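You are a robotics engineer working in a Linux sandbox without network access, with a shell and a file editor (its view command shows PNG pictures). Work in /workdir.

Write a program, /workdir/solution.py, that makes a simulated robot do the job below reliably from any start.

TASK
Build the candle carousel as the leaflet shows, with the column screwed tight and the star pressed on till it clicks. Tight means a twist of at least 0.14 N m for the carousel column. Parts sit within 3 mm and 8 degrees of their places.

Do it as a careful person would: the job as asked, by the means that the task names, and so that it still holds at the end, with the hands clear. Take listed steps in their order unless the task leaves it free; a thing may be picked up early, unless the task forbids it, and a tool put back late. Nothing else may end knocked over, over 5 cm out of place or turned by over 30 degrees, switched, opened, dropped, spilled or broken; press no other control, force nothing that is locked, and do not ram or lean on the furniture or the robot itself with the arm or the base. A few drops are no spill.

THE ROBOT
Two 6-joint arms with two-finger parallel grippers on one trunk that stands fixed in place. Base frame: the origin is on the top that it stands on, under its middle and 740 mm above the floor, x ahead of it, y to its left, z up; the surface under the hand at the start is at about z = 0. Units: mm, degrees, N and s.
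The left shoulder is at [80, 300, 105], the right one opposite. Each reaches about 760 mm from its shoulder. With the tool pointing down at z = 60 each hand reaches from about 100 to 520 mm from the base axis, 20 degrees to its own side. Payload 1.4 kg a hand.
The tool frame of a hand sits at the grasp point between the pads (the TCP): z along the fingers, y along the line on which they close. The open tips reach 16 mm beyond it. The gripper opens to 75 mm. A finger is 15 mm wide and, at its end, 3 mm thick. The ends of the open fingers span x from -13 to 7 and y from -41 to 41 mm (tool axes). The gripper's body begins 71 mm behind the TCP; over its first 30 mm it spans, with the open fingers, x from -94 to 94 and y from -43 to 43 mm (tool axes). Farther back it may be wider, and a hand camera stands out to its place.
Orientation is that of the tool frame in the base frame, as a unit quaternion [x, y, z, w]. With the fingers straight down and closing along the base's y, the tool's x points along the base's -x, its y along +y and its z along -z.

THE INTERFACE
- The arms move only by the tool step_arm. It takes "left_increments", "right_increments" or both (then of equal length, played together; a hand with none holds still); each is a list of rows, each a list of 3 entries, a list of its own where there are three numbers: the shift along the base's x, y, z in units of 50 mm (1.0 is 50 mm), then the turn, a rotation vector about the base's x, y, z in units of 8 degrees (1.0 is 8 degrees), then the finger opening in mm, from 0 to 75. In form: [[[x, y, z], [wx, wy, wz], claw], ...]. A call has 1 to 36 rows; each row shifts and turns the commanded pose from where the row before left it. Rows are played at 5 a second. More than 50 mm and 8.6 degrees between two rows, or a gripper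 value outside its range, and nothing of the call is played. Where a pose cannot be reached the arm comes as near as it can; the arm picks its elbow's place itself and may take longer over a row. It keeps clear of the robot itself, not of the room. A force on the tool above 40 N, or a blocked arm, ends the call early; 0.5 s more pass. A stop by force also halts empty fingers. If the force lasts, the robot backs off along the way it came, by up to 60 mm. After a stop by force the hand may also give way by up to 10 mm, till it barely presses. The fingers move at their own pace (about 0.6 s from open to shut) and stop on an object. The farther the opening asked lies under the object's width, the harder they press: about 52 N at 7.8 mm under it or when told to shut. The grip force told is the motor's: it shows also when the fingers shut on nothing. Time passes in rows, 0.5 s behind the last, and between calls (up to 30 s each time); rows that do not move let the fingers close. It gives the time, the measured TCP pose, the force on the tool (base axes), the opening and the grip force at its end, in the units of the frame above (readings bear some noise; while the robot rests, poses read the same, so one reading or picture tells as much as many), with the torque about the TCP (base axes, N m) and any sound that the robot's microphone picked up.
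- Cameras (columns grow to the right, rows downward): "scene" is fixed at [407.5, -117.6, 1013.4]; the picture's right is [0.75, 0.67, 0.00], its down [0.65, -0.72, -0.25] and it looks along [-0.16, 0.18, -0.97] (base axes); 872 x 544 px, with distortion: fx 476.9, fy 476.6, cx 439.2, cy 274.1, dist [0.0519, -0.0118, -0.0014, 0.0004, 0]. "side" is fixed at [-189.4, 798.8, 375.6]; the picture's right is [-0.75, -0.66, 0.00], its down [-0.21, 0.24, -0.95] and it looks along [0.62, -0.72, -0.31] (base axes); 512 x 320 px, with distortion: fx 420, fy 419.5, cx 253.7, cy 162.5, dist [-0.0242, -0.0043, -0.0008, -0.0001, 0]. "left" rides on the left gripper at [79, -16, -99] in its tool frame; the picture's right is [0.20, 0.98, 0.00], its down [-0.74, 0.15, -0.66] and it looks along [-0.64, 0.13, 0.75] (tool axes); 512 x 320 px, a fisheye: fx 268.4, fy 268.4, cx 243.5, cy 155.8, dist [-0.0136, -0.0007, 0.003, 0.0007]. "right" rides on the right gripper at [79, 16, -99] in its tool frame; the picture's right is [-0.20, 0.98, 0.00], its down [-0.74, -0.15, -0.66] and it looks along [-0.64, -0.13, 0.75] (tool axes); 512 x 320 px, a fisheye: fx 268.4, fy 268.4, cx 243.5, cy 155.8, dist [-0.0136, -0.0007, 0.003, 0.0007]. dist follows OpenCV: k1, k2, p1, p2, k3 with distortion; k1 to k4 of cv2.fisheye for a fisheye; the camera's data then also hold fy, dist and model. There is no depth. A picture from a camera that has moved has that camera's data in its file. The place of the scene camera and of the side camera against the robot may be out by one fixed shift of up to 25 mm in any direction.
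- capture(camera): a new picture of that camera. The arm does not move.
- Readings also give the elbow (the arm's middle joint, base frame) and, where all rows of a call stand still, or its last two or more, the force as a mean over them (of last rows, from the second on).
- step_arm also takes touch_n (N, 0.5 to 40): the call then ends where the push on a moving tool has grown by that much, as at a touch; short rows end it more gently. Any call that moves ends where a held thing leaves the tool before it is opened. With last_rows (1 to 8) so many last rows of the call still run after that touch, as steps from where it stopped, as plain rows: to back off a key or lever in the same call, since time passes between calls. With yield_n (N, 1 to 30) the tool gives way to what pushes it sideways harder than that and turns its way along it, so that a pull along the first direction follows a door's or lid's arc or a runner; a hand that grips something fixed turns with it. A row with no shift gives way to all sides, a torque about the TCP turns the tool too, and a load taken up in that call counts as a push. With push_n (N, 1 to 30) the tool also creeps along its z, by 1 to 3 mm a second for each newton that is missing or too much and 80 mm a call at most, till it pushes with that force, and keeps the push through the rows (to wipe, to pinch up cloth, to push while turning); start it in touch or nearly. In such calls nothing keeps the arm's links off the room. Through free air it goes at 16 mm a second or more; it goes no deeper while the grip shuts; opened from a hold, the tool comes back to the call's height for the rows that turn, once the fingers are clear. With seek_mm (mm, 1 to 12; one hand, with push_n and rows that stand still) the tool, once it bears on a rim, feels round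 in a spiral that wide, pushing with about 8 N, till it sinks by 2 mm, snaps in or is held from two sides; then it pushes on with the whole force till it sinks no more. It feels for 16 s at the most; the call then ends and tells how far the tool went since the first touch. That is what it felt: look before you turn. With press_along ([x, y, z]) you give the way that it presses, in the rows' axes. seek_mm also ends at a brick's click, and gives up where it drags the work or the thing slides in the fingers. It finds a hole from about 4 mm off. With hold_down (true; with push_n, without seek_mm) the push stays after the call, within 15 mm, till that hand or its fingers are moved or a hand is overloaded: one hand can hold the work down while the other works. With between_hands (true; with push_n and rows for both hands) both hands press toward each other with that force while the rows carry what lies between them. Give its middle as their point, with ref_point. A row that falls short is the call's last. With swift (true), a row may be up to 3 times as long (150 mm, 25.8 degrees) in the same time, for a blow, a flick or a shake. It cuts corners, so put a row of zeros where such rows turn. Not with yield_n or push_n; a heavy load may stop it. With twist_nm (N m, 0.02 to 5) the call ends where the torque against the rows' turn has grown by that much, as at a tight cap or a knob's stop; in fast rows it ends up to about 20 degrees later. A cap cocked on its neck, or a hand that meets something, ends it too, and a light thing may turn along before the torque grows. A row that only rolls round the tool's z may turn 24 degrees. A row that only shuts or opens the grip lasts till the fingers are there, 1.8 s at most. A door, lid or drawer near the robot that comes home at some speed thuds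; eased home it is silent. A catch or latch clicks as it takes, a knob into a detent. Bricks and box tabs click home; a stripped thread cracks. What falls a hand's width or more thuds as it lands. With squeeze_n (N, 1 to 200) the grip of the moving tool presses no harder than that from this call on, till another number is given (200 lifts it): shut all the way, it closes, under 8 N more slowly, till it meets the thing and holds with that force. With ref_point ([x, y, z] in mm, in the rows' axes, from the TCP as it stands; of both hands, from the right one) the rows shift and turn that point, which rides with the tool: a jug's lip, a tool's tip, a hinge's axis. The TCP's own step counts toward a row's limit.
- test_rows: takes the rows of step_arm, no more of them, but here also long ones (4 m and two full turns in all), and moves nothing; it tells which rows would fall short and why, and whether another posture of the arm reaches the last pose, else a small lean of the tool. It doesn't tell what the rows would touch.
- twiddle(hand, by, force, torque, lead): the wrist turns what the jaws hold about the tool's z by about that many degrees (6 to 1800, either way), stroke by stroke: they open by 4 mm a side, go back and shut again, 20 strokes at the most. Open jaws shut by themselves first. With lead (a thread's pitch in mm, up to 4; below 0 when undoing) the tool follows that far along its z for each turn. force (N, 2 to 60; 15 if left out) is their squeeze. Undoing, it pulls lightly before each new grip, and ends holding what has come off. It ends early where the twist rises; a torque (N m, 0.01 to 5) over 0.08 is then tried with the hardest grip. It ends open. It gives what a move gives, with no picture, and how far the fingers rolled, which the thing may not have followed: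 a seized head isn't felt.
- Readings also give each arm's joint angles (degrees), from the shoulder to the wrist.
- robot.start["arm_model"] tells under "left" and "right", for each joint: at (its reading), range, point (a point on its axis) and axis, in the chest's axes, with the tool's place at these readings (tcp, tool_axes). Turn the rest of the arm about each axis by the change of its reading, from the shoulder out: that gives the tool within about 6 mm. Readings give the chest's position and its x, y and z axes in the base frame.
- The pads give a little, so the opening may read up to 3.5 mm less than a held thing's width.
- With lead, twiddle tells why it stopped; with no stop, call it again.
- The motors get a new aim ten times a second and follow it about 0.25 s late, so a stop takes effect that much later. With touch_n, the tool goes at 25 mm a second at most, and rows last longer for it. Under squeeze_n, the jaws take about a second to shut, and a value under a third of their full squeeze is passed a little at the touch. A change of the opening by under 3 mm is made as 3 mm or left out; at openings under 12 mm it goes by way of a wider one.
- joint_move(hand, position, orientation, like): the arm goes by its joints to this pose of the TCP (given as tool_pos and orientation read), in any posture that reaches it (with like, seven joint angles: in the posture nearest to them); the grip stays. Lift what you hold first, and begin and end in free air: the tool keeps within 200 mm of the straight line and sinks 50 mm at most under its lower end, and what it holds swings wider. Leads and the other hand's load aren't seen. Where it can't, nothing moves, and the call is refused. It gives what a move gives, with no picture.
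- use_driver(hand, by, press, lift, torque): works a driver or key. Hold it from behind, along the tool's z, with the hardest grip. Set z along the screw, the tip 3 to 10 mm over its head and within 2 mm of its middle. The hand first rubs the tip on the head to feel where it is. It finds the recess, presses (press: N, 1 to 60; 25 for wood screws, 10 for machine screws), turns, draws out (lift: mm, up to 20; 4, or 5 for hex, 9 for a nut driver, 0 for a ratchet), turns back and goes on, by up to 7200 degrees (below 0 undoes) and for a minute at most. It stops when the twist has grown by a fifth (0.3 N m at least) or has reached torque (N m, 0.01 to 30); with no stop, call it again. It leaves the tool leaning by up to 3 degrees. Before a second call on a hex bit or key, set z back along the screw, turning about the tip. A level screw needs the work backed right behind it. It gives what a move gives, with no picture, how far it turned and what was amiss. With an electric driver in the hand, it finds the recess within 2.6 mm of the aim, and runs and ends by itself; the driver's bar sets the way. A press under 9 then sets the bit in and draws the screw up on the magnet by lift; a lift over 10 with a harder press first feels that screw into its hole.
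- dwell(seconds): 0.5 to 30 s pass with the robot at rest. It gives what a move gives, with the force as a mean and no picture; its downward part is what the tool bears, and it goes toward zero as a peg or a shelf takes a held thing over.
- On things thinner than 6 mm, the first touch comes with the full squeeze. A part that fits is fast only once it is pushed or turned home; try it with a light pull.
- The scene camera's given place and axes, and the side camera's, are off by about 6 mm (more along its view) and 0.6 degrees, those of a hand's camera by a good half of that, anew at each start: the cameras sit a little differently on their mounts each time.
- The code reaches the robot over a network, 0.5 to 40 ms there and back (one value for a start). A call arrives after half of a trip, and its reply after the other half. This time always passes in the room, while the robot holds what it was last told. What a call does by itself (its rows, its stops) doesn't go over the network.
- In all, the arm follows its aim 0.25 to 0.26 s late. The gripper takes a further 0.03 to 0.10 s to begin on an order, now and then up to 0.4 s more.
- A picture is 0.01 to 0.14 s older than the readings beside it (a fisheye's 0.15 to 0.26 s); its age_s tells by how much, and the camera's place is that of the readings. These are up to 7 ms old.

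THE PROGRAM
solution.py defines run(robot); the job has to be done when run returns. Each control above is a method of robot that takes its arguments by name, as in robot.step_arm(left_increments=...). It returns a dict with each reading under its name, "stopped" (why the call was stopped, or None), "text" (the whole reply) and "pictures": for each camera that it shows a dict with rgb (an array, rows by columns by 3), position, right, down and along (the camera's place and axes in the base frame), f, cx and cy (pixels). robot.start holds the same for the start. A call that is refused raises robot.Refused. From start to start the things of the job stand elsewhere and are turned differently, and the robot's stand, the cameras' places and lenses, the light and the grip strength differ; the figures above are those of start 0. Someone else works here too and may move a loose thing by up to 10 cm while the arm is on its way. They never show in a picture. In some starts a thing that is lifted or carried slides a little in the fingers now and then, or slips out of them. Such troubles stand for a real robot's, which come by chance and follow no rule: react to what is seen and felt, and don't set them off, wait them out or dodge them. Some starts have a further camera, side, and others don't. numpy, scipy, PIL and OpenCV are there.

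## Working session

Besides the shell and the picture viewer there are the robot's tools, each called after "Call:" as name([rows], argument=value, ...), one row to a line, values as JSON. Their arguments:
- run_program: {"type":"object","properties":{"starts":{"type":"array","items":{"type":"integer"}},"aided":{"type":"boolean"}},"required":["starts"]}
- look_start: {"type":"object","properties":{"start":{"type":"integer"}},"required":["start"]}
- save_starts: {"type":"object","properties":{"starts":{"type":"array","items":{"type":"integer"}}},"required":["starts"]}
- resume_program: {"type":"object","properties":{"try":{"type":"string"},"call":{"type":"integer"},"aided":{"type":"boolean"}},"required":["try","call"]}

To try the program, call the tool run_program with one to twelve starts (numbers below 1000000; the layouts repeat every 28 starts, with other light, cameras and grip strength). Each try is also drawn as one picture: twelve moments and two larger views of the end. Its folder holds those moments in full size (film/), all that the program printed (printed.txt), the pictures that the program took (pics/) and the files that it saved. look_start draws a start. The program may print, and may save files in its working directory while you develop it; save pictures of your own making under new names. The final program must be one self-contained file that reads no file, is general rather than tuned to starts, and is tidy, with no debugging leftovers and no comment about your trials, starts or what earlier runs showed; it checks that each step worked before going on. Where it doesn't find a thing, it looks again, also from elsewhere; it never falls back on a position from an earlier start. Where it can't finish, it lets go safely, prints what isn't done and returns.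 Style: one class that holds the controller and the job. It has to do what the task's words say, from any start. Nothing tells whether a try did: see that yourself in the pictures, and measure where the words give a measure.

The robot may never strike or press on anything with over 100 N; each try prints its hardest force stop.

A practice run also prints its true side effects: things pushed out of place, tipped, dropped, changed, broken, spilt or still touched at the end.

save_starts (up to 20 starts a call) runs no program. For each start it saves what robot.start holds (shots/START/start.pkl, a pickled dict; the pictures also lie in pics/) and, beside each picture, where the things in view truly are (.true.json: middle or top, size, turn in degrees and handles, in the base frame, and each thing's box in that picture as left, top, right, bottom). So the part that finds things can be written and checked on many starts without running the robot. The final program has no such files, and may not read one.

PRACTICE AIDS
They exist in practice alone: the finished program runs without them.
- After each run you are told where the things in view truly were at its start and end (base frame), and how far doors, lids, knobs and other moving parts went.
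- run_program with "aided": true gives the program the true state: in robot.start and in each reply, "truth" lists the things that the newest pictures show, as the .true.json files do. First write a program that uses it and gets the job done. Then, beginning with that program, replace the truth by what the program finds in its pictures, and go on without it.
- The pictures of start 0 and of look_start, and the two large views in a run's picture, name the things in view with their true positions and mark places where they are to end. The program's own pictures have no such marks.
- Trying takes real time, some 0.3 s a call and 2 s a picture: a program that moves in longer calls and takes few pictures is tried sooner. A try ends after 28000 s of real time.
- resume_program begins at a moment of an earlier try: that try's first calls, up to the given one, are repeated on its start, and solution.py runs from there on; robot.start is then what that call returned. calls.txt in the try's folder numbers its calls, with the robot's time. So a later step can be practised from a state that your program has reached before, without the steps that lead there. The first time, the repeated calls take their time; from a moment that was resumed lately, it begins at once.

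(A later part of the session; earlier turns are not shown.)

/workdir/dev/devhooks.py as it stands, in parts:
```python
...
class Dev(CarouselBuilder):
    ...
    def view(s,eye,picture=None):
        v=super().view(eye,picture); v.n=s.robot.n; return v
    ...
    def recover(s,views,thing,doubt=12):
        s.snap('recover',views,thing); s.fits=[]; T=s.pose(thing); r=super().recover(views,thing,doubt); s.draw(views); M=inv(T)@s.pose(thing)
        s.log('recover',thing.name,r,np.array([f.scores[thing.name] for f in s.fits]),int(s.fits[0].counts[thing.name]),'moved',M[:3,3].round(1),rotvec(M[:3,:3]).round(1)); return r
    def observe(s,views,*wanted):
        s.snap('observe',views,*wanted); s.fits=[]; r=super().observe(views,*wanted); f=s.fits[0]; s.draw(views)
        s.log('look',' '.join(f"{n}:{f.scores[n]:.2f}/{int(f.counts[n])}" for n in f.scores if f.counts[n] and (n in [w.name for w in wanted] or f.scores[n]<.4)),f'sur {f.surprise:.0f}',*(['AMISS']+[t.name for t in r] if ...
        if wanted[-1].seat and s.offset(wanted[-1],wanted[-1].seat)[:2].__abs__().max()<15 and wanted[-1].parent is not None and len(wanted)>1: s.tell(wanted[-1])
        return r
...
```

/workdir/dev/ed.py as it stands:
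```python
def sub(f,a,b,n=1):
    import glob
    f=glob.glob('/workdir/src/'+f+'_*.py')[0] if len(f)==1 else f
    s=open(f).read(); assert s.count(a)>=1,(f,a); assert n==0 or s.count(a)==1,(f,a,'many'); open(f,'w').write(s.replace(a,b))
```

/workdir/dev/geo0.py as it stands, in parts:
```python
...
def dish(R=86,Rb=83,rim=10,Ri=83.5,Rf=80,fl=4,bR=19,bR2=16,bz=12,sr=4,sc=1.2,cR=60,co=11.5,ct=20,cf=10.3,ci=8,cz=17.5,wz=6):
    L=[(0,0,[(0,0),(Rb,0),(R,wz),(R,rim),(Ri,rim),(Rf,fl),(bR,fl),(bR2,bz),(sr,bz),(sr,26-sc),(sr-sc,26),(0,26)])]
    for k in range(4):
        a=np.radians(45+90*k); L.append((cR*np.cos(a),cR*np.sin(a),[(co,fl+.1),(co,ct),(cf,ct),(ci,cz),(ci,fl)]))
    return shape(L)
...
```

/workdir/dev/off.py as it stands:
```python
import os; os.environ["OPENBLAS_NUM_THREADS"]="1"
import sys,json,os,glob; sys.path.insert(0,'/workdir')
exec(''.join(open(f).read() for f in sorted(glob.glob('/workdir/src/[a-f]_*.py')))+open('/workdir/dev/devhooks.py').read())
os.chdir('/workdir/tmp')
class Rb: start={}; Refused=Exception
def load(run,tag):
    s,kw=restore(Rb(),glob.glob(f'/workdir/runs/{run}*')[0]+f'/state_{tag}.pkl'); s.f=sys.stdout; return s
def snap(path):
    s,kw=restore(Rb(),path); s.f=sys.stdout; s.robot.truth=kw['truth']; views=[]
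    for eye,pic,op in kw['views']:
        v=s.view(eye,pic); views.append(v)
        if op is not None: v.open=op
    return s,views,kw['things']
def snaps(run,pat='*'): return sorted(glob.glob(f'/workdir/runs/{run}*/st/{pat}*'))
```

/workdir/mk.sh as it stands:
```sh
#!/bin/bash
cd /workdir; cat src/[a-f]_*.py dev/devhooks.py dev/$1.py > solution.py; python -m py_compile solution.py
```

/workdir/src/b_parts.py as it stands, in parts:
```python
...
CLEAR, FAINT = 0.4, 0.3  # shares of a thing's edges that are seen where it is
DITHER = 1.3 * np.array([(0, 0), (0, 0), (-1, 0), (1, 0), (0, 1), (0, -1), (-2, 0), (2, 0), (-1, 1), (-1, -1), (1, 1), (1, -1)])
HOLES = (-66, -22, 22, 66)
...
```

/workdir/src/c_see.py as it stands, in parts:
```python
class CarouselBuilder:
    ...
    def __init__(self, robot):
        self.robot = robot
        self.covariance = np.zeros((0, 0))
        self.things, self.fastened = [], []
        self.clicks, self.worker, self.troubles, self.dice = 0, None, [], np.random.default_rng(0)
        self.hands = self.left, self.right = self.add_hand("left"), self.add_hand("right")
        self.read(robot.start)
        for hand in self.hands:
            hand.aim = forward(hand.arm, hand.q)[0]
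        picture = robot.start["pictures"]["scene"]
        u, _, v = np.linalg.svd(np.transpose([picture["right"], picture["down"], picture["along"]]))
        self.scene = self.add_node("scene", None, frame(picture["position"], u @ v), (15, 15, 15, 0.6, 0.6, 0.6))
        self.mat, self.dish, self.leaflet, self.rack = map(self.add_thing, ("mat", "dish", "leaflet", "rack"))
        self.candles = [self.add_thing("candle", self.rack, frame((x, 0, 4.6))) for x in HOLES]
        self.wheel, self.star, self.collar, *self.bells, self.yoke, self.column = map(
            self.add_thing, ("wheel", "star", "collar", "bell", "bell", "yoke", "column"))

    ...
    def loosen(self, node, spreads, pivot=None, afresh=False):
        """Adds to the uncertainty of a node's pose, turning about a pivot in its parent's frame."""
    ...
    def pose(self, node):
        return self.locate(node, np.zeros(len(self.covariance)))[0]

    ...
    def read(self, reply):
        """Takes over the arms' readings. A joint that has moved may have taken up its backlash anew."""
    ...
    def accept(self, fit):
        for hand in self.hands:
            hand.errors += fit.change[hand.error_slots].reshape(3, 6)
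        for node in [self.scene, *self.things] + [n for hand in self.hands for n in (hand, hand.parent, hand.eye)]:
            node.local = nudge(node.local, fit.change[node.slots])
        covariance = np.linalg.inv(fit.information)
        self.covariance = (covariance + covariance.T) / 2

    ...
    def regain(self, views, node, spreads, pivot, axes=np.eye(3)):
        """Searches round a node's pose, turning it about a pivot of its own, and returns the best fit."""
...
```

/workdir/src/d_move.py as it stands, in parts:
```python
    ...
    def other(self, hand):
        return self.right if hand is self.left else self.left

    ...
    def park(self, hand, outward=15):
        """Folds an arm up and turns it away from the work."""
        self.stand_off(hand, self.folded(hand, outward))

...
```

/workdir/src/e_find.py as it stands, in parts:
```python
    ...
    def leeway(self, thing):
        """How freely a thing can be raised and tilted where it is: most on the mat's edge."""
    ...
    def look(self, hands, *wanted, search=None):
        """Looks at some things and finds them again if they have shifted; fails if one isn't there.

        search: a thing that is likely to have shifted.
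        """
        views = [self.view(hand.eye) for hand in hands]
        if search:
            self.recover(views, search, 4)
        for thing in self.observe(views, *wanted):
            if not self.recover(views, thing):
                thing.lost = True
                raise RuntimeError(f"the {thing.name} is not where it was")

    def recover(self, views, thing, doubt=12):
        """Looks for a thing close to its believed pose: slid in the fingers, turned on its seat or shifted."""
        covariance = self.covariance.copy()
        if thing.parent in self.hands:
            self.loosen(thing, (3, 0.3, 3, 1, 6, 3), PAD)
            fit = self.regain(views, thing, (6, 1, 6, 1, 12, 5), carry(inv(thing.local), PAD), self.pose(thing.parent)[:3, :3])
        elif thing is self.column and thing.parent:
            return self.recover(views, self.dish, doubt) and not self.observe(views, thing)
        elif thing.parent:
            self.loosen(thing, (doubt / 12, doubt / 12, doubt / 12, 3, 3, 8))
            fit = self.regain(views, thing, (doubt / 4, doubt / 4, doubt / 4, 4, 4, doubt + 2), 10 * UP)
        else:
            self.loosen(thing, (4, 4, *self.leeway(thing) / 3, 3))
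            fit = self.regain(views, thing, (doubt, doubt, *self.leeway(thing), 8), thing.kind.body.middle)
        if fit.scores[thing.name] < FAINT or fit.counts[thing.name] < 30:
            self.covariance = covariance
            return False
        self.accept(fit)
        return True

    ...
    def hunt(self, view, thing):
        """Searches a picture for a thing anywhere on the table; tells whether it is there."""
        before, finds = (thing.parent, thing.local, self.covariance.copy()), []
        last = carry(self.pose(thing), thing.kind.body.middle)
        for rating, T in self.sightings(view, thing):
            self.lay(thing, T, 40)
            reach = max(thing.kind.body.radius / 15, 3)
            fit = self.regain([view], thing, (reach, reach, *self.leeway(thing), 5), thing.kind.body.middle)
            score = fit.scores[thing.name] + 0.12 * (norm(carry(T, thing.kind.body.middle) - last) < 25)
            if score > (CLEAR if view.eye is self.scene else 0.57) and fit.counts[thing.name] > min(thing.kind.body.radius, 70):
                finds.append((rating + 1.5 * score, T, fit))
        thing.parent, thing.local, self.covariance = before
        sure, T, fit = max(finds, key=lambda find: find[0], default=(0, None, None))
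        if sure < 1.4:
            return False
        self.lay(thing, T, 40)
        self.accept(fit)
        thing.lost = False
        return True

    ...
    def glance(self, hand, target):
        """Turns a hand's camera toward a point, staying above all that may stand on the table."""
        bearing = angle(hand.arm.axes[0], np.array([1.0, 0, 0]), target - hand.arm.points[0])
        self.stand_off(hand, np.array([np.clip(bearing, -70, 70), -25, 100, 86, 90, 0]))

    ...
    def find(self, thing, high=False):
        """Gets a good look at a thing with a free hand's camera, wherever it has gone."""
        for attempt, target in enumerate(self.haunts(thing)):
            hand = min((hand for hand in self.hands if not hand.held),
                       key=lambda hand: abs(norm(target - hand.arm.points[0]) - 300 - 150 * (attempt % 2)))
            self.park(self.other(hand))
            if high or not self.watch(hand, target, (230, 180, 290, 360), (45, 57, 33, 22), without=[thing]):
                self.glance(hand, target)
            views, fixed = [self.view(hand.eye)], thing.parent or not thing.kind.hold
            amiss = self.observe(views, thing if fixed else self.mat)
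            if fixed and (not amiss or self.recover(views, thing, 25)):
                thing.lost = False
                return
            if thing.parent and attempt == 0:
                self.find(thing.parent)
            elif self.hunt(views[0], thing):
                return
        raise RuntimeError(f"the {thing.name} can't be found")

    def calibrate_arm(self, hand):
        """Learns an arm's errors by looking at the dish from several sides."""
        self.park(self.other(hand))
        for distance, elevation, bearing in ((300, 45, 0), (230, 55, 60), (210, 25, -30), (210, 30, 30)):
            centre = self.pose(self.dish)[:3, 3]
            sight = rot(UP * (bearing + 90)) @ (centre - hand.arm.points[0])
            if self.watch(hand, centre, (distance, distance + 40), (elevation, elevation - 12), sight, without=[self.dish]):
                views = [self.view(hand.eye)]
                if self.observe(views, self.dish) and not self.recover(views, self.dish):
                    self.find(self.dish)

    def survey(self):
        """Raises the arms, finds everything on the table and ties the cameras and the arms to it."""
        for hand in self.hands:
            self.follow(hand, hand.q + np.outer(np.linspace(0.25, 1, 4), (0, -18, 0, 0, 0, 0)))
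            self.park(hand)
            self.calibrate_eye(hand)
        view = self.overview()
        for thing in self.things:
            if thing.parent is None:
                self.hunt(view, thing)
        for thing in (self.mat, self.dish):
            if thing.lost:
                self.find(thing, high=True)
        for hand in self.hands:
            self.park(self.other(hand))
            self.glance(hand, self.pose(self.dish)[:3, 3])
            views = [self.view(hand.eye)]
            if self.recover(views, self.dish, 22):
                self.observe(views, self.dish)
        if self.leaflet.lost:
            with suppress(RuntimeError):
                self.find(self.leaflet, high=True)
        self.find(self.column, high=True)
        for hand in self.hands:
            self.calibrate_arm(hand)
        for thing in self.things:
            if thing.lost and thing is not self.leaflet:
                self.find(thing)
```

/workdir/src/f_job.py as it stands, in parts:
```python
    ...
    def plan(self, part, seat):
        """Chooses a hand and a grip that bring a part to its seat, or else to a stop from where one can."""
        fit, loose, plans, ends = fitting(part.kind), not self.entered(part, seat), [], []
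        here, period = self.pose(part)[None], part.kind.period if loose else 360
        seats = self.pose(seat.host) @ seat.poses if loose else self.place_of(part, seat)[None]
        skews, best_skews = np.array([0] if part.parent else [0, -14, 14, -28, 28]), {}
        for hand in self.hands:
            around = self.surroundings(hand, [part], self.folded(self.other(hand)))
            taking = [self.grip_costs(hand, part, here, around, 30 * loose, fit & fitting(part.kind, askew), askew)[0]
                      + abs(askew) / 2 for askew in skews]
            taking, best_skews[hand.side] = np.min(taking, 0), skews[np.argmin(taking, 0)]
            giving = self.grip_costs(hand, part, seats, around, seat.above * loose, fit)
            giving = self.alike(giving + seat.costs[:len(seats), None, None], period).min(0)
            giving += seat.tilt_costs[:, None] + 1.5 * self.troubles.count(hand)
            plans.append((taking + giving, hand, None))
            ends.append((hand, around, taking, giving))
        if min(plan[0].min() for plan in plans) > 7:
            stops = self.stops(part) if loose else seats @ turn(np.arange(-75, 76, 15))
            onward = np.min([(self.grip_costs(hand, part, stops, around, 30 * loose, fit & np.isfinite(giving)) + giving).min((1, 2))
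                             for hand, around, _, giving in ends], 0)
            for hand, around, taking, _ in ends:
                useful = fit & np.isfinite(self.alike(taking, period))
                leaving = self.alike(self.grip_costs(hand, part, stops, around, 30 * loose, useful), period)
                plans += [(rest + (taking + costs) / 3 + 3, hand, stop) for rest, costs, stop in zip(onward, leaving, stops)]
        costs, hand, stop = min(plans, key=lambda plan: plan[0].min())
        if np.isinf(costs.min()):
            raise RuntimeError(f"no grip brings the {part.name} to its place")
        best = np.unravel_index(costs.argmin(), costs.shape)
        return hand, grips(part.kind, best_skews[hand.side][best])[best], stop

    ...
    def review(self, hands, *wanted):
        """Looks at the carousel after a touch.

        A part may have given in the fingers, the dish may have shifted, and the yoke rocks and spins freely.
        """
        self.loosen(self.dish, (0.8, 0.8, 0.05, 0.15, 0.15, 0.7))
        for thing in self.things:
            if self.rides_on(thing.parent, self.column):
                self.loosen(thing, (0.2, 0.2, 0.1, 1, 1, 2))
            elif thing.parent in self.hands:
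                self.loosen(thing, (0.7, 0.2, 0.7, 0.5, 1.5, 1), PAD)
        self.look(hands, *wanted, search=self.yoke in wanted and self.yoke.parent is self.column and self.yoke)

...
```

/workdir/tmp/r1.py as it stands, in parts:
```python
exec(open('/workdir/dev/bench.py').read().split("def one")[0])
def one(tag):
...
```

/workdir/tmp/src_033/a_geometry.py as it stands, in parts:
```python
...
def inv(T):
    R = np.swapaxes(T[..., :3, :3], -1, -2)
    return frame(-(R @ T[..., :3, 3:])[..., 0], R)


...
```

```bash
cd /workdir && cat > tmp/e1.py <<'EOF'
exec(open('dev/ed.py').read())
sub('c', '''        self.wheel, self.star, self.collar, *self.bells, self.yoke, self.column = map(
            self.add_thing, ("wheel", "star", "collar", "bell", "bell", "yoke", "column"))''',
'''        self.wheel, self.yoke, self.star, self.collar, *self.bells, self.column = map(
            self.add_thing, ("wheel", "yoke", "star", "collar", "bell", "bell", "column"))''')
sub('e', '''        if sure < 1.4:
            return False''', '''        if sure < (1.8 if thing is self.star and view.eye is self.scene else 1.4):
            return False''')
sub('e', '''        if fit.scores[thing.name] < FAINT or fit.counts[thing.name] < 30:''',
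'''        if fit.scores[thing.name] < (CLEAR - 0.02 if thing is self.dish else FAINT) or fit.counts[thing.name] < 30:''')
sub('e', '''    def calibrate_arm(self, hand):
''', '''    def align(self, hand):
        """Learns roughly where an arm truly points, from a first glance at the dish."""
        self.park(self.other(hand))
        self.glance(hand, self.pose(self.dish)[:3, 3])
        views = [self.view(hand.eye)]
        self.loosen(self.dish, (4, 4, *self.leeway(self.dish) / 3, 3))
        fit = self.regain(views, self.dish, (12, 12, 6, 3, 3, 3), (inv(self.pose(self.dish)) @ self.pose(hand.eye))[:3, 3])
        if fit.scores[self.dish.name] > CLEAR:
            self.accept(fit)
            self.observe(views, self.dish)

    def calibrate_arm(self, hand):
''')
sub('e', '''        for hand in self.hands:
            self.park(self.other(hand))
            self.glance(hand, self.pose(self.dish)[:3, 3])
            views = [self.view(hand.eye)]
            if self.recover(views, self.dish, 22):
                self.observe(views, self.dish)
        if self.leaflet.lost:''', '''        for hand in self.hands:
            self.align(hand)
        if self.leaflet.lost:''')
EOF
python tmp/e1.py; cat tmp/r2.py; cat dev/bench.py | head -60; cat dev/devhooks.py; cat dev/t_all.py
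```

```text
exec(open('/workdir/dev/off.py').read())
def one(run):
    out=[run]
    for p in snaps(run,'*recover_dish')[:2]:
        s,views,_=snap(p)
        if s.robot.n>32: continue
        h=views[0].eye.parent; cov=s.covariance.copy()
        pivot=carry(inv(s.pose(s.dish)),s.pose(h.eye)[:3,3])
        s.loosen(s.dish,(4,4,*s.leeway(s.dish)/3,3))
        old=s.regain(views,s.dish,(22,22,*s.leeway(s.dish),8),s.dish.kind.body.middle)
        new=s.regain(views,s.dish,(12,12,6,3,3,3),pivot)
        s.accept(new); s.f=open('/dev/null','w'); s.observe(views,s.dish); f=s.fits[0]
        out.append(f"{h.side[0]} old {old.scores['dish']:.2f} new {new.scores['dish']:.2f} sur {new.surprise:.0f} then {f.scores['dish']:.2f} mat {f.scores['mat']:.2f} err {h.errors[0].round(1)}")
    return ' | '.join(out)
if __name__=='__main__':
    from multiprocessing import Pool
    with Pool(2) as p:
        for r in p.imap(one,[os.path.basename(r) for r in sorted(glob.glob('/workdir/runs/0[23][2356]_*')) if os.path.exists(r+'/st')]): print(r,flush=True)
exec(open('/workdir/dev/off.py').read())
import re
def truth_of(st):
    b=open('/workdir/all_truth.txt').read().split('-- ')[1:][st%28]; T=[]
    for l in b.strip().split('\n')[1:]:
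        m=re.match(r'\s*(.*?) (\[.*?\]) (\[.*?\]) (\S+) (\S+)',l); T.append(dict(name=m[1],centre=eval(m[2]),size=eval(m[3]),yaw=float(m[4]),tilt=float(m[5])))
    return T
def scene_case(tag):
    st=int(tag.split('start')[1])
    if os.path.exists(f'/workdir/runs/{tag}/data.pkl'):
        d=pickle.load(open(f'/workdir/runs/{tag}/data.pkl','rb')); s=Dev(Record(start=d['start'],Refused=Exception))
        pics=[v['picture'] for v in d['views'][:2]]
        free=[np.minimum(*[s.shadow(pics[0],h,q) for h,q in zip(s.hands,v['q'])]) for v in d['views'][:2]]
        w=cv2.GaussianBlur((free[1]>free[0]).astype(np.float32),(0,0),2)[...,None]
        v=s.view(s.scene,dict(pics[0],rgb=(pics[0]['rgb']*(1-w)+pics[1]['rgb']*w).astype(np.uint8))); v.open=np.max(free,0)>0
    else: s,(v,),_=snap(snaps(tag,'*hunt_mat')[0])
    s.robot.truth=truth_of(st); s.f=open(f'/workdir/tmp/b_{st}.txt','w'); v.n=st
    return s,v
def errors(s,th,e0=0):
    T=s.pose(th); c=carry(T,th.kind.body.middle); k=th.name.split()[0]
    tr=min([t for t in s.robot.truth if TRUE.get(t['name'])==k],key=lambda t:norm(c[:2]-e0-t['centre'][:2]))
    ey=wrap(np.degrees(np.arctan2(T[1,0],T[0,0]))-tr['yaw'],th.kind.period if T[2,2]>.7 else 360) if th.kind.period>15 else 0
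    return c[:2]-e0-tr['centre'][:2],ey,np.degrees(np.arccos(T[2,2]))-tr['tilt']
CASES=sorted({os.path.basename(os.path.dirname(f)) for f in glob.glob('/workdir/runs/*/data.pkl')}|{f.split('/')[3] for f in snaps('0','*hunt_mat')})
def one(tag):
    t0=time.time(); s,v=scene_case(tag); out=[]; e0=0
    for th in s.things:
        if th.parent: continue
        ok=s.hunt(v,th); k=th.name
        if not ok:
            cam=s.pose(s.scene); tr=[t for t in s.robot.truth if TRUE.get(t['name'])==k.split()[0]]
            hid=any(not sample(v.open,project(v.picture,carry(inv(cam),np.array(t['centre'])+np.r_[e0+np.zeros(2),0])),False) for t in tr)
            out.append(f'({k} hidden)' if hid and k not in('mat','leaflet') else f'{k} MISSED'); continue
        e,ey,et=errors(s,th,e0)
        if k=='mat': e0=e
        if norm(e)>(45 if k=='mat' else 24) or abs(ey)>8 or abs(et)>12: out.append(f'{k} WRONG(e{norm(e):.0f} y{ey:.0f} t{et:.0f})')
    return ' '.join([tag,*out,f'{time.time()-t0:.0f}s'])
if __name__=='__main__':
    from multiprocessing import Pool
    cv2.setNumThreads(1)
    with Pool(2) as p:
        for r in p.imap(one,[c for c in CASES if not sys.argv[1:] or any(a in c for a in sys.argv[1:])]): print(r,flush=True)

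# ================= development only =================
import os, pickle, time, traceback, sys
np.set_printoptions(precision=2, suppress=True, linewidth=200)
TRUE = {'carousel dish':'dish','carousel column':'column','chime bell':'bell','carousel collar':'collar','bell yoke':'yoke','vane wheel':'wheel','top star':'star','short red candle':'candle','candle rack':'rack','blue prep board':'mat','carousel leaflet':'leaflet'}
class Spy:
    def __init__(s, robot, dev): s.r=robot; s.start=robot.start; s.dev=dev; s.Refused=robot.Refused; s.n=0; s.truth=robot.start.get('truth'); s.time=0
    def __getattr__(s, name):
        f=getattr(s.r,name)
        def call(**kw):
            rep=f(**kw); s.n+=1; s.last=rep; s.time=rep.get('time',s.time)
            if rep.get('truth'): s.truth=rep['truth']
            if name!='capture':
                odd=[l for l in rep['text'].split('\n') if l and not l.startswith(('time','left_','right_','chest','truth')) and 'allow a turn' not in l]
                if odd or rep['stopped']: s.dev.log('  reply',[l.replace('; the commanded pose is now the measured one','') for l in odd] or rep['stopped'])
            return rep
        return call
class Dev(CarouselBuilder):
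    def __init__(s, robot):
        s.f=open('log.txt','w'); s.depth=0; s.shots=0; os.makedirs('ov',exist_ok=True); s.views=None
        super().__init__(Spy(robot,s))
    def log(s,*a):
        print(f'{s.robot.n:4d} {time.process_time():5.0f}',' '*s.depth,*a,file=s.f,flush=True)
    def true(s,*names):
        return [(t['name'].split()[-1],t['centre'],t['yaw'],t['tilt']) for t in s.robot.truth or [] if TRUE.get(t['name']) in names]
    def seed(s, noise=0):
        used=[]
        for t in sorted(s.robot.start['truth'],key=lambda t:t['name']!='blue prep board'):
            if t['name'] not in TRUE or TRUE[t['name']]=='candle': continue
            k=TRUE[t['name']]; R=rot([0,0,t['yaw']])
            if k=='star' or t['tilt']>60: R=R@rot([t['tilt'],0,0])
            elif t['tilt']>2:
                M=s.pose(s.mat); c=carry(inv(M),t['centre']); i=np.argmax(abs(c[:2])-(400,150)); out=M[:3,i]*np.sign(c[i])
                if k=='yoke' and t['tilt']<10: out=R[:,0]*np.sign(R[:,0]@out)
                R=rot(np.cross(UP,out)*t['tilt'])@R
            T=frame(np.array(t['centre'])-R[:,2]*t['size'][2]/2,R)
            th=[x for x in s.things if x.kind is KINDS[k] and x.lost][0]; th.lost=False; s.lay(th,T)
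    def view(s,eye,picture=None):
        v=super().view(eye,picture); v.n=s.robot.n; return v
    def refine(s,views,nodes,*a,**k):
        fit=super().refine(views,nodes,*a,**k); fit.views=views; fit.nodes=nodes; s.fits.append(fit) if hasattr(s,'fits') else None; return fit
    def draw(s,views,tag=''):
        for v in views:
            z=2; im=cv2.resize(v.picture['rgb'][:,:,::-1],None,fx=z,fy=z,interpolation=cv2.INTER_CUBIC); cam=s.pose(v.eye); sc=s.screens(v,np.zeros(len(s.covariance)))
            for n in s.things+([v.eye.parent] if tag=='f' else []):
                P,_=s.edges(v,cam,n,s.pose(n),sc,4)
                for u in project(v.picture,carry(inv(cam),P)): cv2.circle(im,tuple(np.round(((u+.5)*z-.5)*8).astype(int).tolist()),6,(255,0,255) if n.parent not in s.hands else (0,255,0),-1,cv2.LINE_AA,3)
            cv2.imwrite(f'ov/{v.n:04d}{v.eye.name[0]}.jpg',im if v.eye.name=='scene' else im[::-1,::-1],[1,85])
    def calibrate_eye(s,hand):
        s.fits=[]; super().calibrate_eye(hand); s.draw(s.fits[-1].views,'f')
        s.log('eye',hand.side,np.array([f.scores[hand.name] for f in s.fits]),hand.eye.local[:3,3]-MOUNTS[hand.side][:3,3])
    def trim(s,hand,goal,point,weights,tries=8):
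        e=lambda: weights@jacobian(hand.arm,hand.q,carry(forward(hand.arm,hand.q)[0],point))@(goal-hand.q)
        e0=e(); n=s.robot.n; r=super().trim(hand,goal,point,weights,tries); s.log('trim',e0.round(1),'->',e().round(1) if r else '',s.robot.n-n); return r
    def tell(s,part):
        seat=part.seat; M=inv(s.place_of(part,seat))@s.pose(part); s.log('offset',M[:3,3].round(1),'rot',rotvec(M[:3,:3]).round(1),'F',part.parent.force if part.parent in s.hands else '',s.true(part.name.split()[0])[:2] if part.kind is not KINDS['candle'] else '')
    def snap(s,op,views,*things):
        if not hasattr(s.robot.r,'capture'): return
        os.makedirs('st',exist_ok=True); k=0
        while os.path.exists(name:=f"st/{s.robot.n:04d}_{k}_{op}_{things[-1].name.replace(' ','')}.pkl"): k+=1
        s.dump(name,dict(op=op,views=[(v.eye,v.picture,None if v.open.all() else v.open) for v in views],things=things,truth=s.robot.truth))
    def hunt(s,view,thing):
        s.snap('hunt',[view],thing); s.fits=[]; r=super().hunt(view,thing); s.draw([view])
        s.log('hunt',thing.name,view.eye.name,r,np.array([f.scores[thing.name] for f in s.fits]).reshape(-1,4).max(1),s.where(thing)); return r
    def where(s,thing):
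        T=s.pose(thing); c=carry(T,thing.kind.body.middle); tr=s.true(thing.name.split()[0])
        return f'{c.round()} yaw {np.degrees(np.arctan2(T[1,0],T[0,0])):.0f} tilt {np.degrees(np.arccos(T[2,2])):.0f}'+(f' TRUE {min(tr,key=lambda t:norm(c-t[1]))[1:]}' if tr else '')
    def recover(s,views,thing,doubt=12):
        s.snap('recover',views,thing); s.fits=[]; T=s.pose(thing); r=super().recover(views,thing,doubt); s.draw(views); M=inv(T)@s.pose(thing)
        s.log('recover',thing.name,r,np.array([f.scores[thing.name] for f in s.fits]),int(s.fits[0].counts[thing.name]),'moved',M[:3,3].round(1),rotvec(M[:3,:3]).round(1)); return r
    def observe(s,views,*wanted):
        s.snap('observe',views,*wanted); s.fits=[]; r=super().observe(views,*wanted); f=s.fits[0]; s.draw(views)
        s.log('look',' '.join(f"{n}:{f.scores[n]:.2f}/{int(f.counts[n])}" for n in f.scores if f.counts[n] and (n in [w.name for w in wanted] or f.scores[n]<.4)),f'sur {f.surprise:.0f}',*(['AMISS']+[t.name for t in r] if r else []))
        if wanted[-1].seat and s.offset(wanted[-1],wanted[-1].seat)[:2].__abs__().max()<15 and wanted[-1].parent is not None and len(wanted)>1: s.tell(wanted[-1])
        return r
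    def complete(s,part):
        if s.fault(part): s.checkpoint(part.name.replace(' ','')+f'_{part.attempts}')
        return super().complete(part)
    def plan(s,part,seat):
        h,g,stop=super().plan(part,seat); s.log('plan',part.name,h.side,'tilt',round(np.degrees(np.arccos(-g[2,2]))*np.sign(-g[2,0])),'stop',None if stop is None else (stop[:3,3].round(),stop[:3,2].round(1))); return h,g,stop
    def take_over(s,hand,part):
        try: super().take_over(hand,part)
        finally: s.log('grip',part.name,'gap',hand.gap,'pad in part',carry(inv(part.local),PAD).round(1))
def traced(name):
    f=getattr(Dev,name)
    def g(s,*a,**k):
        s.log('>',name,*[x.name for x in a if hasattr(x,'name')]); s.depth+=1
        try: return f(s,*a,**k)
        except Exception as e:
            if not getattr(e,'told',0): s.log('!!',repr(e),'' if isinstance(e,RuntimeError) else traceback.format_exc()[-900:]); e.told=1
            raise
        finally: s.depth-=1
    setattr(Dev,name,g)
for n in 'pick put_down come_over enter lower release calibrate_arm screw click mount find overview back_off lift inspect survey'.split():
    if hasattr(Dev,n): traced(n)
def logged_follow(s,hand,path,extra=0.0,free=True,**k):
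    q0=hand.q.copy(); fr=hand.lag.copy()
    try: return CarouselBuilder.follow(s,hand,path,extra,free,**k)
    finally:
        if getattr(s,'moves',None) is None: s.moves=open('moves.txt','w')
        print(s.robot.n,hand.side[0],len(path),'want',np.array(path[-1])-q0,'miss',hand.q-path[-1],'b',fr[:,0]+fr[:,1]*hand.loads,'f',fr[:,2],'ex',np.max(extra),file=s.moves,flush=True)
Dev.follow=logged_follow
def checkpoint(s,tag,**kw):
    if not hasattr(s.robot.r,'capture'): return
    s.dump(f'state_{tag}.pkl',kw); s.log('CHECKPOINT',tag,'call',s.robot.n)
def dump(s,name,kw):
    names={id(v):k for k,v in KINDS.items()}
    class P(pickle.Pickler):
        def persistent_id(self,o): return names.get(id(o))
    with open(name,'wb') as f: P(f).dump(({k:v for k,v in s.__dict__.items() if k not in('robot','f','moves','fits','views','survey','checkpoint')},kw,s.robot.n))
def restore(robot,path):
    class U(pickle.Unpickler):
        def persistent_load(self,k): return KINDS[k]
    s=Dev.__new__(Dev); d,kw,n=U(open(path,'rb')).load(); s.__dict__.update(dict(clicks=0,worker=None,dice=np.random.default_rng(0)),**d); s.troubles=s.troubles if isinstance(d.get('troubles'),list) else []; [t.__dict__.setdefault('misses',0) for t in s.things]; s.f=open('log.txt','w'); os.makedirs('ov',exist_ok=True); s.robot=Spy(robot,s); s.robot.n=n; s.depth=0
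    return s,kw
Dev.checkpoint=checkpoint; Dev.dump=dump
def logged_route(s,hand,goal):
    r=CarouselBuilder.route(s,hand,goal)
    if r is None: s.log('ROUTE',hand.q.round(),goal.round(),s.clearance(hand,np.array([hand.q,goal]),s.surroundings(hand),load=s.load(hand)),s.pose(hand)[:3,3].round(),s.pose(s.other(hand))[:3,3].round())
    return r
Dev.route=logged_route
def run(robot):
    s=Dev(robot); s.run()
    s.log('END',[(t.name,s.fault(t)) for t in s.things if t.kind.hold and s.fault(t)])
```

```bash
cd /workdir && cat > tmp/e2.py <<'EOF'
exec(open('dev/ed.py').read())
sub('e', '''        for thing in self.things:
            if thing.lost and thing is not self.leaflet:
                self.find(thing)
''', '''        missing = [thing for thing in self.things if thing.lost and thing is not self.leaflet]
        doubtful = [thing for thing in (self.wheel, self.yoke, self.star) if missing and not thing.lost]
        for thing in doubtful + missing:
            with suppress(RuntimeError):
                self.find(thing)
''')
sub('e', '''                return
        raise RuntimeError(f"the {thing.name} can't be found")''', '''                return
        thing.lost = True
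        raise RuntimeError(f"the {thing.name} can't be found")''')
sub('e', '''        """Raises the arms, finds everything on the table and ties the cameras and the arms to it."""
''', '''        """Raises the arms, finds everything on the table and ties the cameras and the arms to it.

        If a thing is missing, the small brass parts get a close look, as one may have been taken for another.
        """
''')
EOF
python tmp/e2.py; ./mk.sh t_all; timeout 560 python dev/bench.py 2>&1 | tail -40
```

```text
020_start31 bell 2 MISSED 32s
020_start37 32s
020_start39 leaflet WRONG(e33 y-0 t0) 34s
021_start28 leaflet WRONG(e28 y1 t0) 31s
021_start36 (bell 2 hidden) 35s
021_start41 leaflet WRONG(e35 y1 t0) 28s
021_start47 leaflet WRONG(e28 y1 t0) bell 2 WRONG(e6 y0 t92) 29s
021_start49 bell 2 WRONG(e15 y0 t102) 31s
021_start53 leaflet WRONG(e27 y-1 t0) 35s
021_start59 bell 2 MISSED 30s
025_start28 leaflet WRONG(e28 y1 t0) column WRONG(e539 y0 t0) star MISSED 27s
025_start29 bell 2 WRONG(e93 y0 t100) 28s
025_start30 leaflet WRONG(e31 y-0 t0) 29s
025_start32 leaflet WRONG(e28 y-0 t0) 26s
025_start35 28s
025_start39 leaflet WRONG(e33 y-0 t0) yoke WRONG(e7 y0 t-90) 31s
025_start46 bell 2 WRONG(e4 y0 t102) 32s
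025_start49 bell 2 WRONG(e13 y0 t102) 34s
026_start32 leaflet WRONG(e28 y-0 t0) 27s
026_start9 leaflet WRONG(e35 y0 t0) yoke MISSED 38s
032_start0 leaflet WRONG(e31 y0 t0) 35s
032_start11 leaflet WRONG(e30 y-0 t0) 35s
032_start24 leaflet WRONG(e30 y-0 t0) 32s
032_start9 leaflet WRONG(e35 y0 t0) yoke MISSED 35s
033_start22 leaflet WRONG(e30 y-0 t0) 31s
033_start24 leaflet WRONG(e30 y-0 t0) 25s
033_start25 leaflet WRONG(e26 y-1 t0) star MISSED 38s
033_start3 leaflet WRONG(e28 y-0 t0) yoke WRONG(e5 y0 t-27) 26s
033_start5 leaflet WRONG(e29 y0 t0) 32s
033_start9 leaflet WRONG(e35 y0 t0) yoke WRONG(e526 y64 t-8) 40s
```

```bash
cd /workdir && cat tmp/b_28.txt | cut -c1-220; echo; cat tmp/b_9.txt | cut -c1-220; echo; cat tmp/b_25.txt | cut -c1-220
```

```text
  21   160  hunt mat scene True [0.86 0.85 0.67 0.85 0.86] [354.  91.   7.] yaw 91 tilt 0 TRUE ([340.0, 100.0, 4.0], -90.0, 0.0)
  21   163  hunt dish scene True [0.77 0.77 0.77 0.58 0.77] [331.  90.  21.] yaw 12 tilt 0 TRUE ([316.0, 99.0, 21.0], -78.0, 0.0)
  21   166  hunt leaflet scene True [0.94 0.94 0.94 0.94 0.94] [586. 297. 132.] yaw -88 tilt 0 TRUE ([600.0, 301.0, 133.0], -89.0, 0.0)
  21   169  hunt rack scene True [0.73 0.74 0.48 0.73 0.51] [274. 342.  18.] yaw 91 tilt 0 TRUE ([270.0, 350.0, 18.0], -90.0, 0.0)
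  21   171  hunt wheel scene True [0.81 0.81 0.8  0.81 0.8 ] [ 507. -219.   12.] yaw 27 tilt 8 TRUE ([496.0, -212.0, 19.0], 115.0, 8.0)
  21   173  hunt yoke scene True [0.8  0.79 0.46 0.34 0.79] [ 268. -127.   23.] yaw 164 tilt 0 TRUE ([259.0, -118.0, 23.0], -17.0, 0.0)
  21   174  hunt column scene True [0.49 0.48 0.69 0.68 0.69] [338. 475.  97.] yaw -0 tilt 0 TRUE ([430.0, -45.0, 97.0], -90.0, 0.0)
  21   176  hunt star scene False [0.36 0.36 0.39 0.44 0.39] [   -0.     0. -8976.] yaw 0 tilt 0 TRUE ([328.0, 465.0, 15.0], -45.0, 100.0)
  21   179  hunt bell scene True [0.76 0.86 0.83 0.63 0.83] [ 384. -289.   20.] yaw -0 tilt 2 TRUE ([374.0, -283.0, 20.0], -86.0, 0.0)
  21   182  hunt bell 2 scene True [0.77 0.83 0.42 0.51 0.83] [ 226. -207.   20.] yaw 0 tilt 0 TRUE ([216.0, -197.0, 20.0], 78.0, 0.0)
  21   183  hunt collar scene True [0.76 0.56 0.49 0.44 0.32] [382. 299.  19.] yaw -0 tilt 0 TRUE ([379.0, 306.0, 19.0], 54.0, 0.0)

  21   434  hunt mat scene True [0.86 0.85 0.86 0.85 0.61] [298. 145.   7.] yaw 90 tilt 0 TRUE ([290.0, 150.0, 4.0], -90.0, 0.0)
  21   440  hunt dish scene True [0.75 0.75 0.75 0.76 0.74] [297. 145.  21.] yaw 0 tilt 0 TRUE ([290.0, 150.0, 21.0], -90.0, 0.0)
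  21   444  hunt leaflet scene True [0.95 0.95 0.95 0.95 0.95] [523. 370. 132.] yaw -89 tilt 0 TRUE ([550.0, 377.0, 133.0], -89.0, 0.0)
  21   449  hunt rack scene True [0.65 0.65 0.4  0.46 0.65] [212. 393.  18.] yaw 90 tilt 0 TRUE ([220.0, 400.0, 18.0], -90.0, 0.0)
  21   451  hunt wheel scene True [0.88 0.88 0.88 0.49 0.88] [ 354. -197.   20.] yaw 17 tilt 0 TRUE ([362.0, -192.0, 20.0], -164.0, 0.0)
  21   454  hunt star scene True [0.82 0.42 0.47 0.41 0.56] [318. 306.  15.] yaw 90 tilt 100 TRUE ([326.0, 312.0, 15.0], 89.0, 100.0)
  21   455  hunt collar scene True [0.82 0.64 0.6  0.58 0.61] [377. 301.  19.] yaw -0 tilt 0 TRUE ([384.0, 308.0, 19.0], -91.0, 0.0)
  21   461  hunt bell scene True [0.79 0.76 0.66 0.53 0.79] [257.   2.  20.] yaw -0 tilt 0 TRUE ([265.0, 8.0, 20.0], -30.0, 0.0)
  21   467  hunt bell 2 scene True [0.75 0.69 0.59 0.58 0.69] [ 150. -245.   20.] yaw -0 tilt 1 TRUE ([157.0, -238.0, 20.0], 51.0, 0.0)
  21   470  hunt yoke scene True [0.42 0.38 0.54 0.54 0.56] [665. -67.  14.] yaw 90 tilt 0 TRUE ([134.0, -11.0, 22.0], -154.0, 8.0)
  21   471  hunt column scene True [0.7  0.7  0.7  0.7  0.71] [373.   0.  97.] yaw 0 tilt 0 TRUE ([380.0, 5.0, 97.0], -90.0, 0.0)

  21   394  hunt mat scene True [0.63 0.61 0.61 0.6  0.62] [278. 159.   7.] yaw 89 tilt 0 TRUE ([290.0, 150.0, 4.0], -90.0, 0.0)
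  21   399  hunt dish scene True [0.72 0.72 0.71 0.57 0.71] [278. 159.  21.] yaw 89 tilt 0 TRUE ([290.0, 150.0, 21.0], -90.0, 0.0)
  21   402  hunt leaflet scene True [0.81 0.81 0.81 0.82 0.81] [506. 359. 132.] yaw -91 tilt 0 TRUE ([543.0, 354.0, 133.0], -90.0, 0.0)
  21   406  hunt rack scene True [0.76 0.76 0.76 0.61 0.56] [203. 407.  18.] yaw 90 tilt 0 TRUE ([220.0, 400.0, 18.0], -90.0, 0.0)
  21   408  hunt wheel scene True [0.83 0.83 0.84 0.83 0.83] [ 417. -163.   12.] yaw 8 tilt 1 TRUE ([434.0, -167.0, 20.0], -128.0, 0.0)
  21   410  hunt star scene False [0.44 0.41 0.37 0.5  0.44] [   -0.     0. -8976.] yaw 0 tilt 0 TRUE ([305.0, 532.0, 15.0], -83.0, 100.0)
  21   411  hunt collar scene True [0.76 0.45 0.4  0.47 0.76] [364. 487.  19.] yaw -0 tilt 0 TRUE ([381.0, 483.0, 19.0], -73.0, 0.0)
  21   417  hunt bell scene True [0.67 0.55 0.65 0.61 0.67] [ 244. -220.   20.] yaw -0 tilt 0 TRUE ([263.0, -224.0, 20.0], 89.0, 0.0)
  21   423  hunt bell 2 scene True [0.65 0.52 0.54 0.53 0.53] [ 128. -222.   20.] yaw -0 tilt 4 TRUE ([147.0, -226.0, 20.0], 93.0, 0.0)
  21   426  hunt yoke scene True [0.71 0.7  0.42 0.42 0.74] [135.  -0.  23.] yaw 11 tilt 1 TRUE ([153.0, -6.0, 23.0], -169.0, 0.0)
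  21   428  hunt column scene True [0.62 0.62 0.62 0.64 0.64] [359.   8.  97.] yaw -0 tilt 0 TRUE ([380.0, 5.0, 97.0], -90.0, 0.0)
```

```bash
cd /workdir
grep -n "hunt\|find" runs/033_start9/log.txt | head -30 | cut -c1-220
```

```text
5:  21     5   hunt mat scene True [0.86 0.85 0.86 0.85 0.61] [298. 145.   7.] yaw 90 tilt 0 TRUE ([290.0, 150.0, 4.0], -90.0, 0)
6:  21     9   hunt dish scene True [0.75 0.75 0.75 0.76 0.74] [297. 145.  21.] yaw 0 tilt 0 TRUE ([290.0, 150.0, 21.0], -90.0, 0)
7:  21    11   hunt leaflet scene True [0.95 0.95 0.95 0.95 0.95] [523. 370. 132.] yaw -89 tilt 0 TRUE ([550.0, 377.0, 133.0], -89.0, 0)
8:  21    15   hunt rack scene True [0.65 0.65 0.4  0.46 0.65] [212. 393.  18.] yaw 90 tilt 0 TRUE ([220.0, 400.0, 18.0], -90.0, 0)
9:  21    17   hunt wheel scene True [0.88 0.88 0.88 0.49 0.88] [ 354. -197.   20.] yaw 17 tilt 0 TRUE ([362.0, -192.0, 20.0], -164.0, 0)
10:  21    19   hunt star scene True [0.82 0.42 0.47 0.41 0.56] [318. 306.  15.] yaw 90 tilt 100 TRUE ([326.0, 312.0, 15.0], 89.0, 100)
11:  21    20   hunt collar scene True [0.82 0.64 0.6  0.58 0.61] [377. 301.  19.] yaw -0 tilt 0 TRUE ([384.0, 308.0, 19.0], -91.0, 0)
12:  21    25   hunt bell scene True [0.79 0.76 0.66 0.53 0.79] [257.   2.  20.] yaw -0 tilt 0 TRUE ([265.0, 8.0, 20.0], -30.0, 0)
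13:  21    30   hunt bell 2 scene True [0.75 0.69 0.59 0.58 0.69] [ 150. -245.   20.] yaw -0 tilt 1 TRUE ([157.0, -238.0, 20.0], 51.0, 0)
14:  21    33   hunt yoke scene True [0.42 0.38 0.54 0.54 0.56] [665. -67.  14.] yaw 90 tilt 0 TRUE ([134.0, -11.0, 22.0], -154.0, 8)
15:  21    34   hunt column scene True [0.7  0.7  0.7  0.7  0.71] [373.   0.  97.] yaw 0 tilt 0 TRUE ([380.0, 5.0, 97.0], -90.0, 0)
20:  27    35   > find column
22:  30    37    hunt column left True [0.6  0.41 0.42 0.6  0.6 ] [380.   2.  97.] yaw -0 tilt 0 TRUE ([380.0, 5.0, 97.0], -90.0, 0)
36:  47    40   > find column
38:  50    42    hunt column left True [0.59 0.59 0.36 0.58 0.28] [375.   8.  97.] yaw -1 tilt 0 TRUE ([380.0, 5.0, 97.0], -90.0, 0)
108: 216    55   > find candle
141: 252    61   > find candle 2
173: 288    66   > find candle 3
208: 328    73   > find candle 4
241: 366    79   > find yoke
243: 370    81    hunt yoke right False [0.06 0.06 0.14 0.04 0.06] [668. -53.  14.] yaw 90 tilt 0 TRUE ([134.0, -11.0, 22.0], -154.0, 8)
245: 371    82    hunt yoke right False [0.06 0.06 0.07 0.13 0.04] [668. -53.  14.] yaw 90 tilt 0 TRUE ([134.0, -11.0, 22.0], -154.0, 8)
247: 381    84    hunt yoke scene True [0.4  0.54 0.49 0.38 0.54] [668. -54.  14.] yaw 90 tilt 0 TRUE ([134.0, -11.0, 22.0], -154.0, 8)
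249: 384    86    hunt yoke right False [0.05 0.13 0.11 0.11 0.04] [668. -54.  14.] yaw 90 tilt 0 TRUE ([134.0, -11.0, 22.0], -154.0, 8)
251: 385    88    hunt yoke right False [0.1  0.16 0.12 0.06 0.08] [668. -54.  14.] yaw 90 tilt 0 TRUE ([134.0, -11.0, 22.0], -154.0, 8)
253: 386    90    hunt yoke right False [0.12 0.06 0.06 0.12 0.06] [668. -54.  14.] yaw 90 tilt 0 TRUE ([134.0, -11.0, 22.0], -154.0, 8)
255: 387    91    hunt yoke right False [0.04 0.13 0.13 0.05 0.1 ] [668. -54.  14.] yaw 90 tilt 0 TRUE ([134.0, -11.0, 22.0], -154.0, 8)
257: 389    93    hunt yoke right False [0.52 0.46 0.14 0.05 0.06] [668. -54.  14.] yaw 90 tilt 0 TRUE ([134.0, -11.0, 22.0], -154.0, 8)
259: 392    95    hunt yoke left False [0.61 0.52 0.33 0.22 0.1 ] [668. -54.  14.] yaw 90 tilt 0 TRUE ([134.0, -11.0, 22.0], -154.0, 8)
261: 395    97    hunt yoke right False [0.13 0.38 0.12 0.14 0.3 ] [668. -54.  14.] yaw 90 tilt 0 TRUE ([134.0, -11.0, 22.0], -154.0, 8)
```

```bash
cd /workdir && cat > tmp/e3.py <<'EOF'
exec(open('dev/ed.py').read())
sub('e', '''        if sure < (1.8 if thing is self.star and view.eye is self.scene else 1.4):''',
'''        if sure < (FAR_RATINGS.get(thing.name, 1.4) if view.eye is self.scene else 1.4):''')
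sub('b', '''DITHER = ''', '''FAR_RATINGS = {"star": 1.8, "yoke": 1.55}  # what these thin parts must score in the scene picture
DITHER = ''')
EOF
python tmp/e3.py
python - <<'EOF'
import re
s=open('/workdir/dev/bench.py').read()
s=s.replace("    for th in s.things:\n        if th.parent: continue","    order='mat dish leaflet rack candle wheel yoke star collar bell column'.split()\n    for th in sorted(s.things,key=lambda t:order.index(t.name.split()[0])):\n        if th.parent: continue")
s=s.replace("(45 if k=='mat' else 24)","(45 if k in('mat','leaflet') else 24)")
open('/workdir/dev/bench.py','w').write(s)
EOF
./mk.sh t_all; timeout 570 python dev/bench.py 025_ 026 032 033 2>&1 | tail -40
```

```text
025_start28 30s
025_start29 bell 2 WRONG(e94 y0 t100) 31s
025_start30 27s
025_start32 26s
025_start35 bell WRONG(e7 y0 t13) 23s
025_start39 yoke MISSED 24s
025_start46 bell 2 WRONG(e5 y0 t108) 26s
025_start49 23s
026_start32 26s
026_start9 yoke MISSED 33s
032_start0 32s
032_start11 yoke WRONG(e4 y0 t-90) 29s
032_start24 29s
032_start9 yoke MISSED 36s
033_start22 23s
033_start24 22s
033_start25 star MISSED 30s
033_start3 yoke WRONG(e5 y0 t-26) 23s
033_start5 29s
033_start9 yoke MISSED 33s
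```

```bash
cd /workdir && timeout 560 python dev/plans.py 2>&1 | cut -c1-200 | tail -32
```

```text
0 col:r50 can:r42 can:l10 can:l10 can:l28 yok:l35 bel:l35 bel:r28 col:l42 whe:r42 sta:l-78>r82 sta:r58
1 col:l50 can:r42 can:l10 can:r42 can:l28 yok:l50 bel:r-20 bel:r28 col:l42 whe:r35 sta:l90 sta:r50
2 col:r50 can:r42 can:l10 can:l10 can:l28 yok:l35 bel:r28 bel:l35 col:l35 whe:l42 sta:l82 sta:r50
3 col:l58 can:r42 can:l20 can:r35 can:l28 yok:!l55~-28>l35 bel:r20 bel:r20 col:r42 whe:r35 sta:l82 sta:r50
4 col:l50 can:r42 can:r35 can:l10 can:l28 yok:l35 bel:l28 bel:r28 col:r50 whe:r35 sta:l82 sta:l50
5 col:r50 can:r50 can:l10 can:l10 can:l28 yok:l35 bel:r28 bel:l42 col:l42 whe:l35 sta:l-78>r82 sta:r50
6 col:l50 can:r42 can:r35 can:l10 can:l28 yok:l35 bel:l42 bel:r28 col:r42 whe:r28 sta:l82 sta:l58
7 col:l50 can:r42 can:r28 can:l10 can:r42 yok:l50 bel:r20 bel:l50 col:l42 whe:r28 sta:l90 sta:r58
8 col:l50 can:r42 can:l10 can:r35 can:r42 yok:l35 bel:r28 bel:l35 col:r50 whe:r35 sta:l82 sta:r50
9 col:r50 can:r58 can:l10 can:l10 can:l35 yok:l35 bel:l42 bel:l28 col:l42 whe:l35 sta:l82 sta:r50
10 col:l50 can:r42 can:r35 can:l10 can:r50 yok:l35 bel:r28 bel:l50 col:r42 whe:r35 sta:l106>l82 sta:r50
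11 col:r50 can:r42 can:l10 can:l10 can:l28 yok:r90>l58 bel:l35 bel:r28 col:l42 whe:r42 sta:l114>l82 sta:r50
12 col:r50 can:r42 can:l10 can:l10 can:l28 yok:l35 bel:l42 bel:l42 col:l35 whe:l42 sta:l-78>r82 sta:r50
13 col:r50 can:r42 can:l10 can:l10 can:l28 yok:l35 bel:r35 bel:l35 col:l35 whe:r42 sta:l82 sta:r50
14 col:l50 can:r42 can:r35 can:l10 can:l28 yok:l35 bel:l28 bel:l35 col:l42 whe:r35 sta:l82 sta:r50
15 col:r50 can:r50 can:l10 can:l10 can:l28 yok:l35 bel:l28 bel:l42 col:l35 whe:l42 sta:l-78>r82 sta:r50
16 col:r50 can:r42 can:l10 can:l10 can:l28 yok:l35 bel:l35 bel:l42 col:l42 whe:l42 sta:l82 sta:r50
17 col:l50 can:r42 can:r35 can:l10 can:l28 yok:r35 bel:r28 bel:r28 col:l42 whe:r35 sta:l-66>r82 sta:l50
18 col:l50 can:r42 can:l10 can:r42 can:l28 yok:l35 bel:r28 bel:r35 col:l42 whe:r35 sta:l-90>l82 sta:r50
19 col:r50 can:l10 can:l10 can:l10 can:l28 yok:r50 bel:l50 bel:r35 col:l42 whe:l35 sta:l82 sta:r58
20 col:r50 can:r50 can:l10 can:l10 can:l28 yok:l35 bel:l35 bel:r35 col:l35 whe:l42 sta:l82 sta:r50
21 col:l50 can:r42 can:r35 can:l10 can:l28 yok:l35 bel:l35 bel:r28 col:r42 whe:r35 sta:l-66>r82 sta:r50
22 col:r50 can:r42 can:l10 can:l10 can:l28 yok:l35 bel:l42 bel:l50 col:l42 whe:l35 sta:l114>r82 sta:r50
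23 col:l50 can:r42 can:r35 can:l10 can:l28 yok:l50 bel:l50 bel:r28 col:l42 whe:r35 sta:l90 sta:r50
24 col:r50 can:r42 can:l10 can:l28 can:l28 yok:l35 bel:l35 bel:r35 col:r50 whe:l50 sta:l-90>l82 sta:r50
25 col:r50 can:r58 can:l10 can:l10 can:l35 yok:l35 bel:l42 bel:l35 col:l42 whe:l42 sta:l-90>l82 sta:r50
26 col:r50 can:r42 can:r50 can:l10 can:l28 yok:l50 bel:l42 bel:l28 col:l35 whe:r42 sta:l114>r82 sta:r58
27 col:l50 can:r42 can:r35 can:l10 can:l28 yok:l35 bel:l35 bel:r28 col:r50 whe:r35 sta:l-90>l82 sta:r50
```

```bash
cd /workdir && ./mk.sh t_all && python -c "import ast;ast.parse(open('solution.py').read())" && du -sh runs | tail -1 && df -h /workdir | tail -1
```

```text
5.4G	runs
/dev/vda        252G  7.6G   74G  10% /
```

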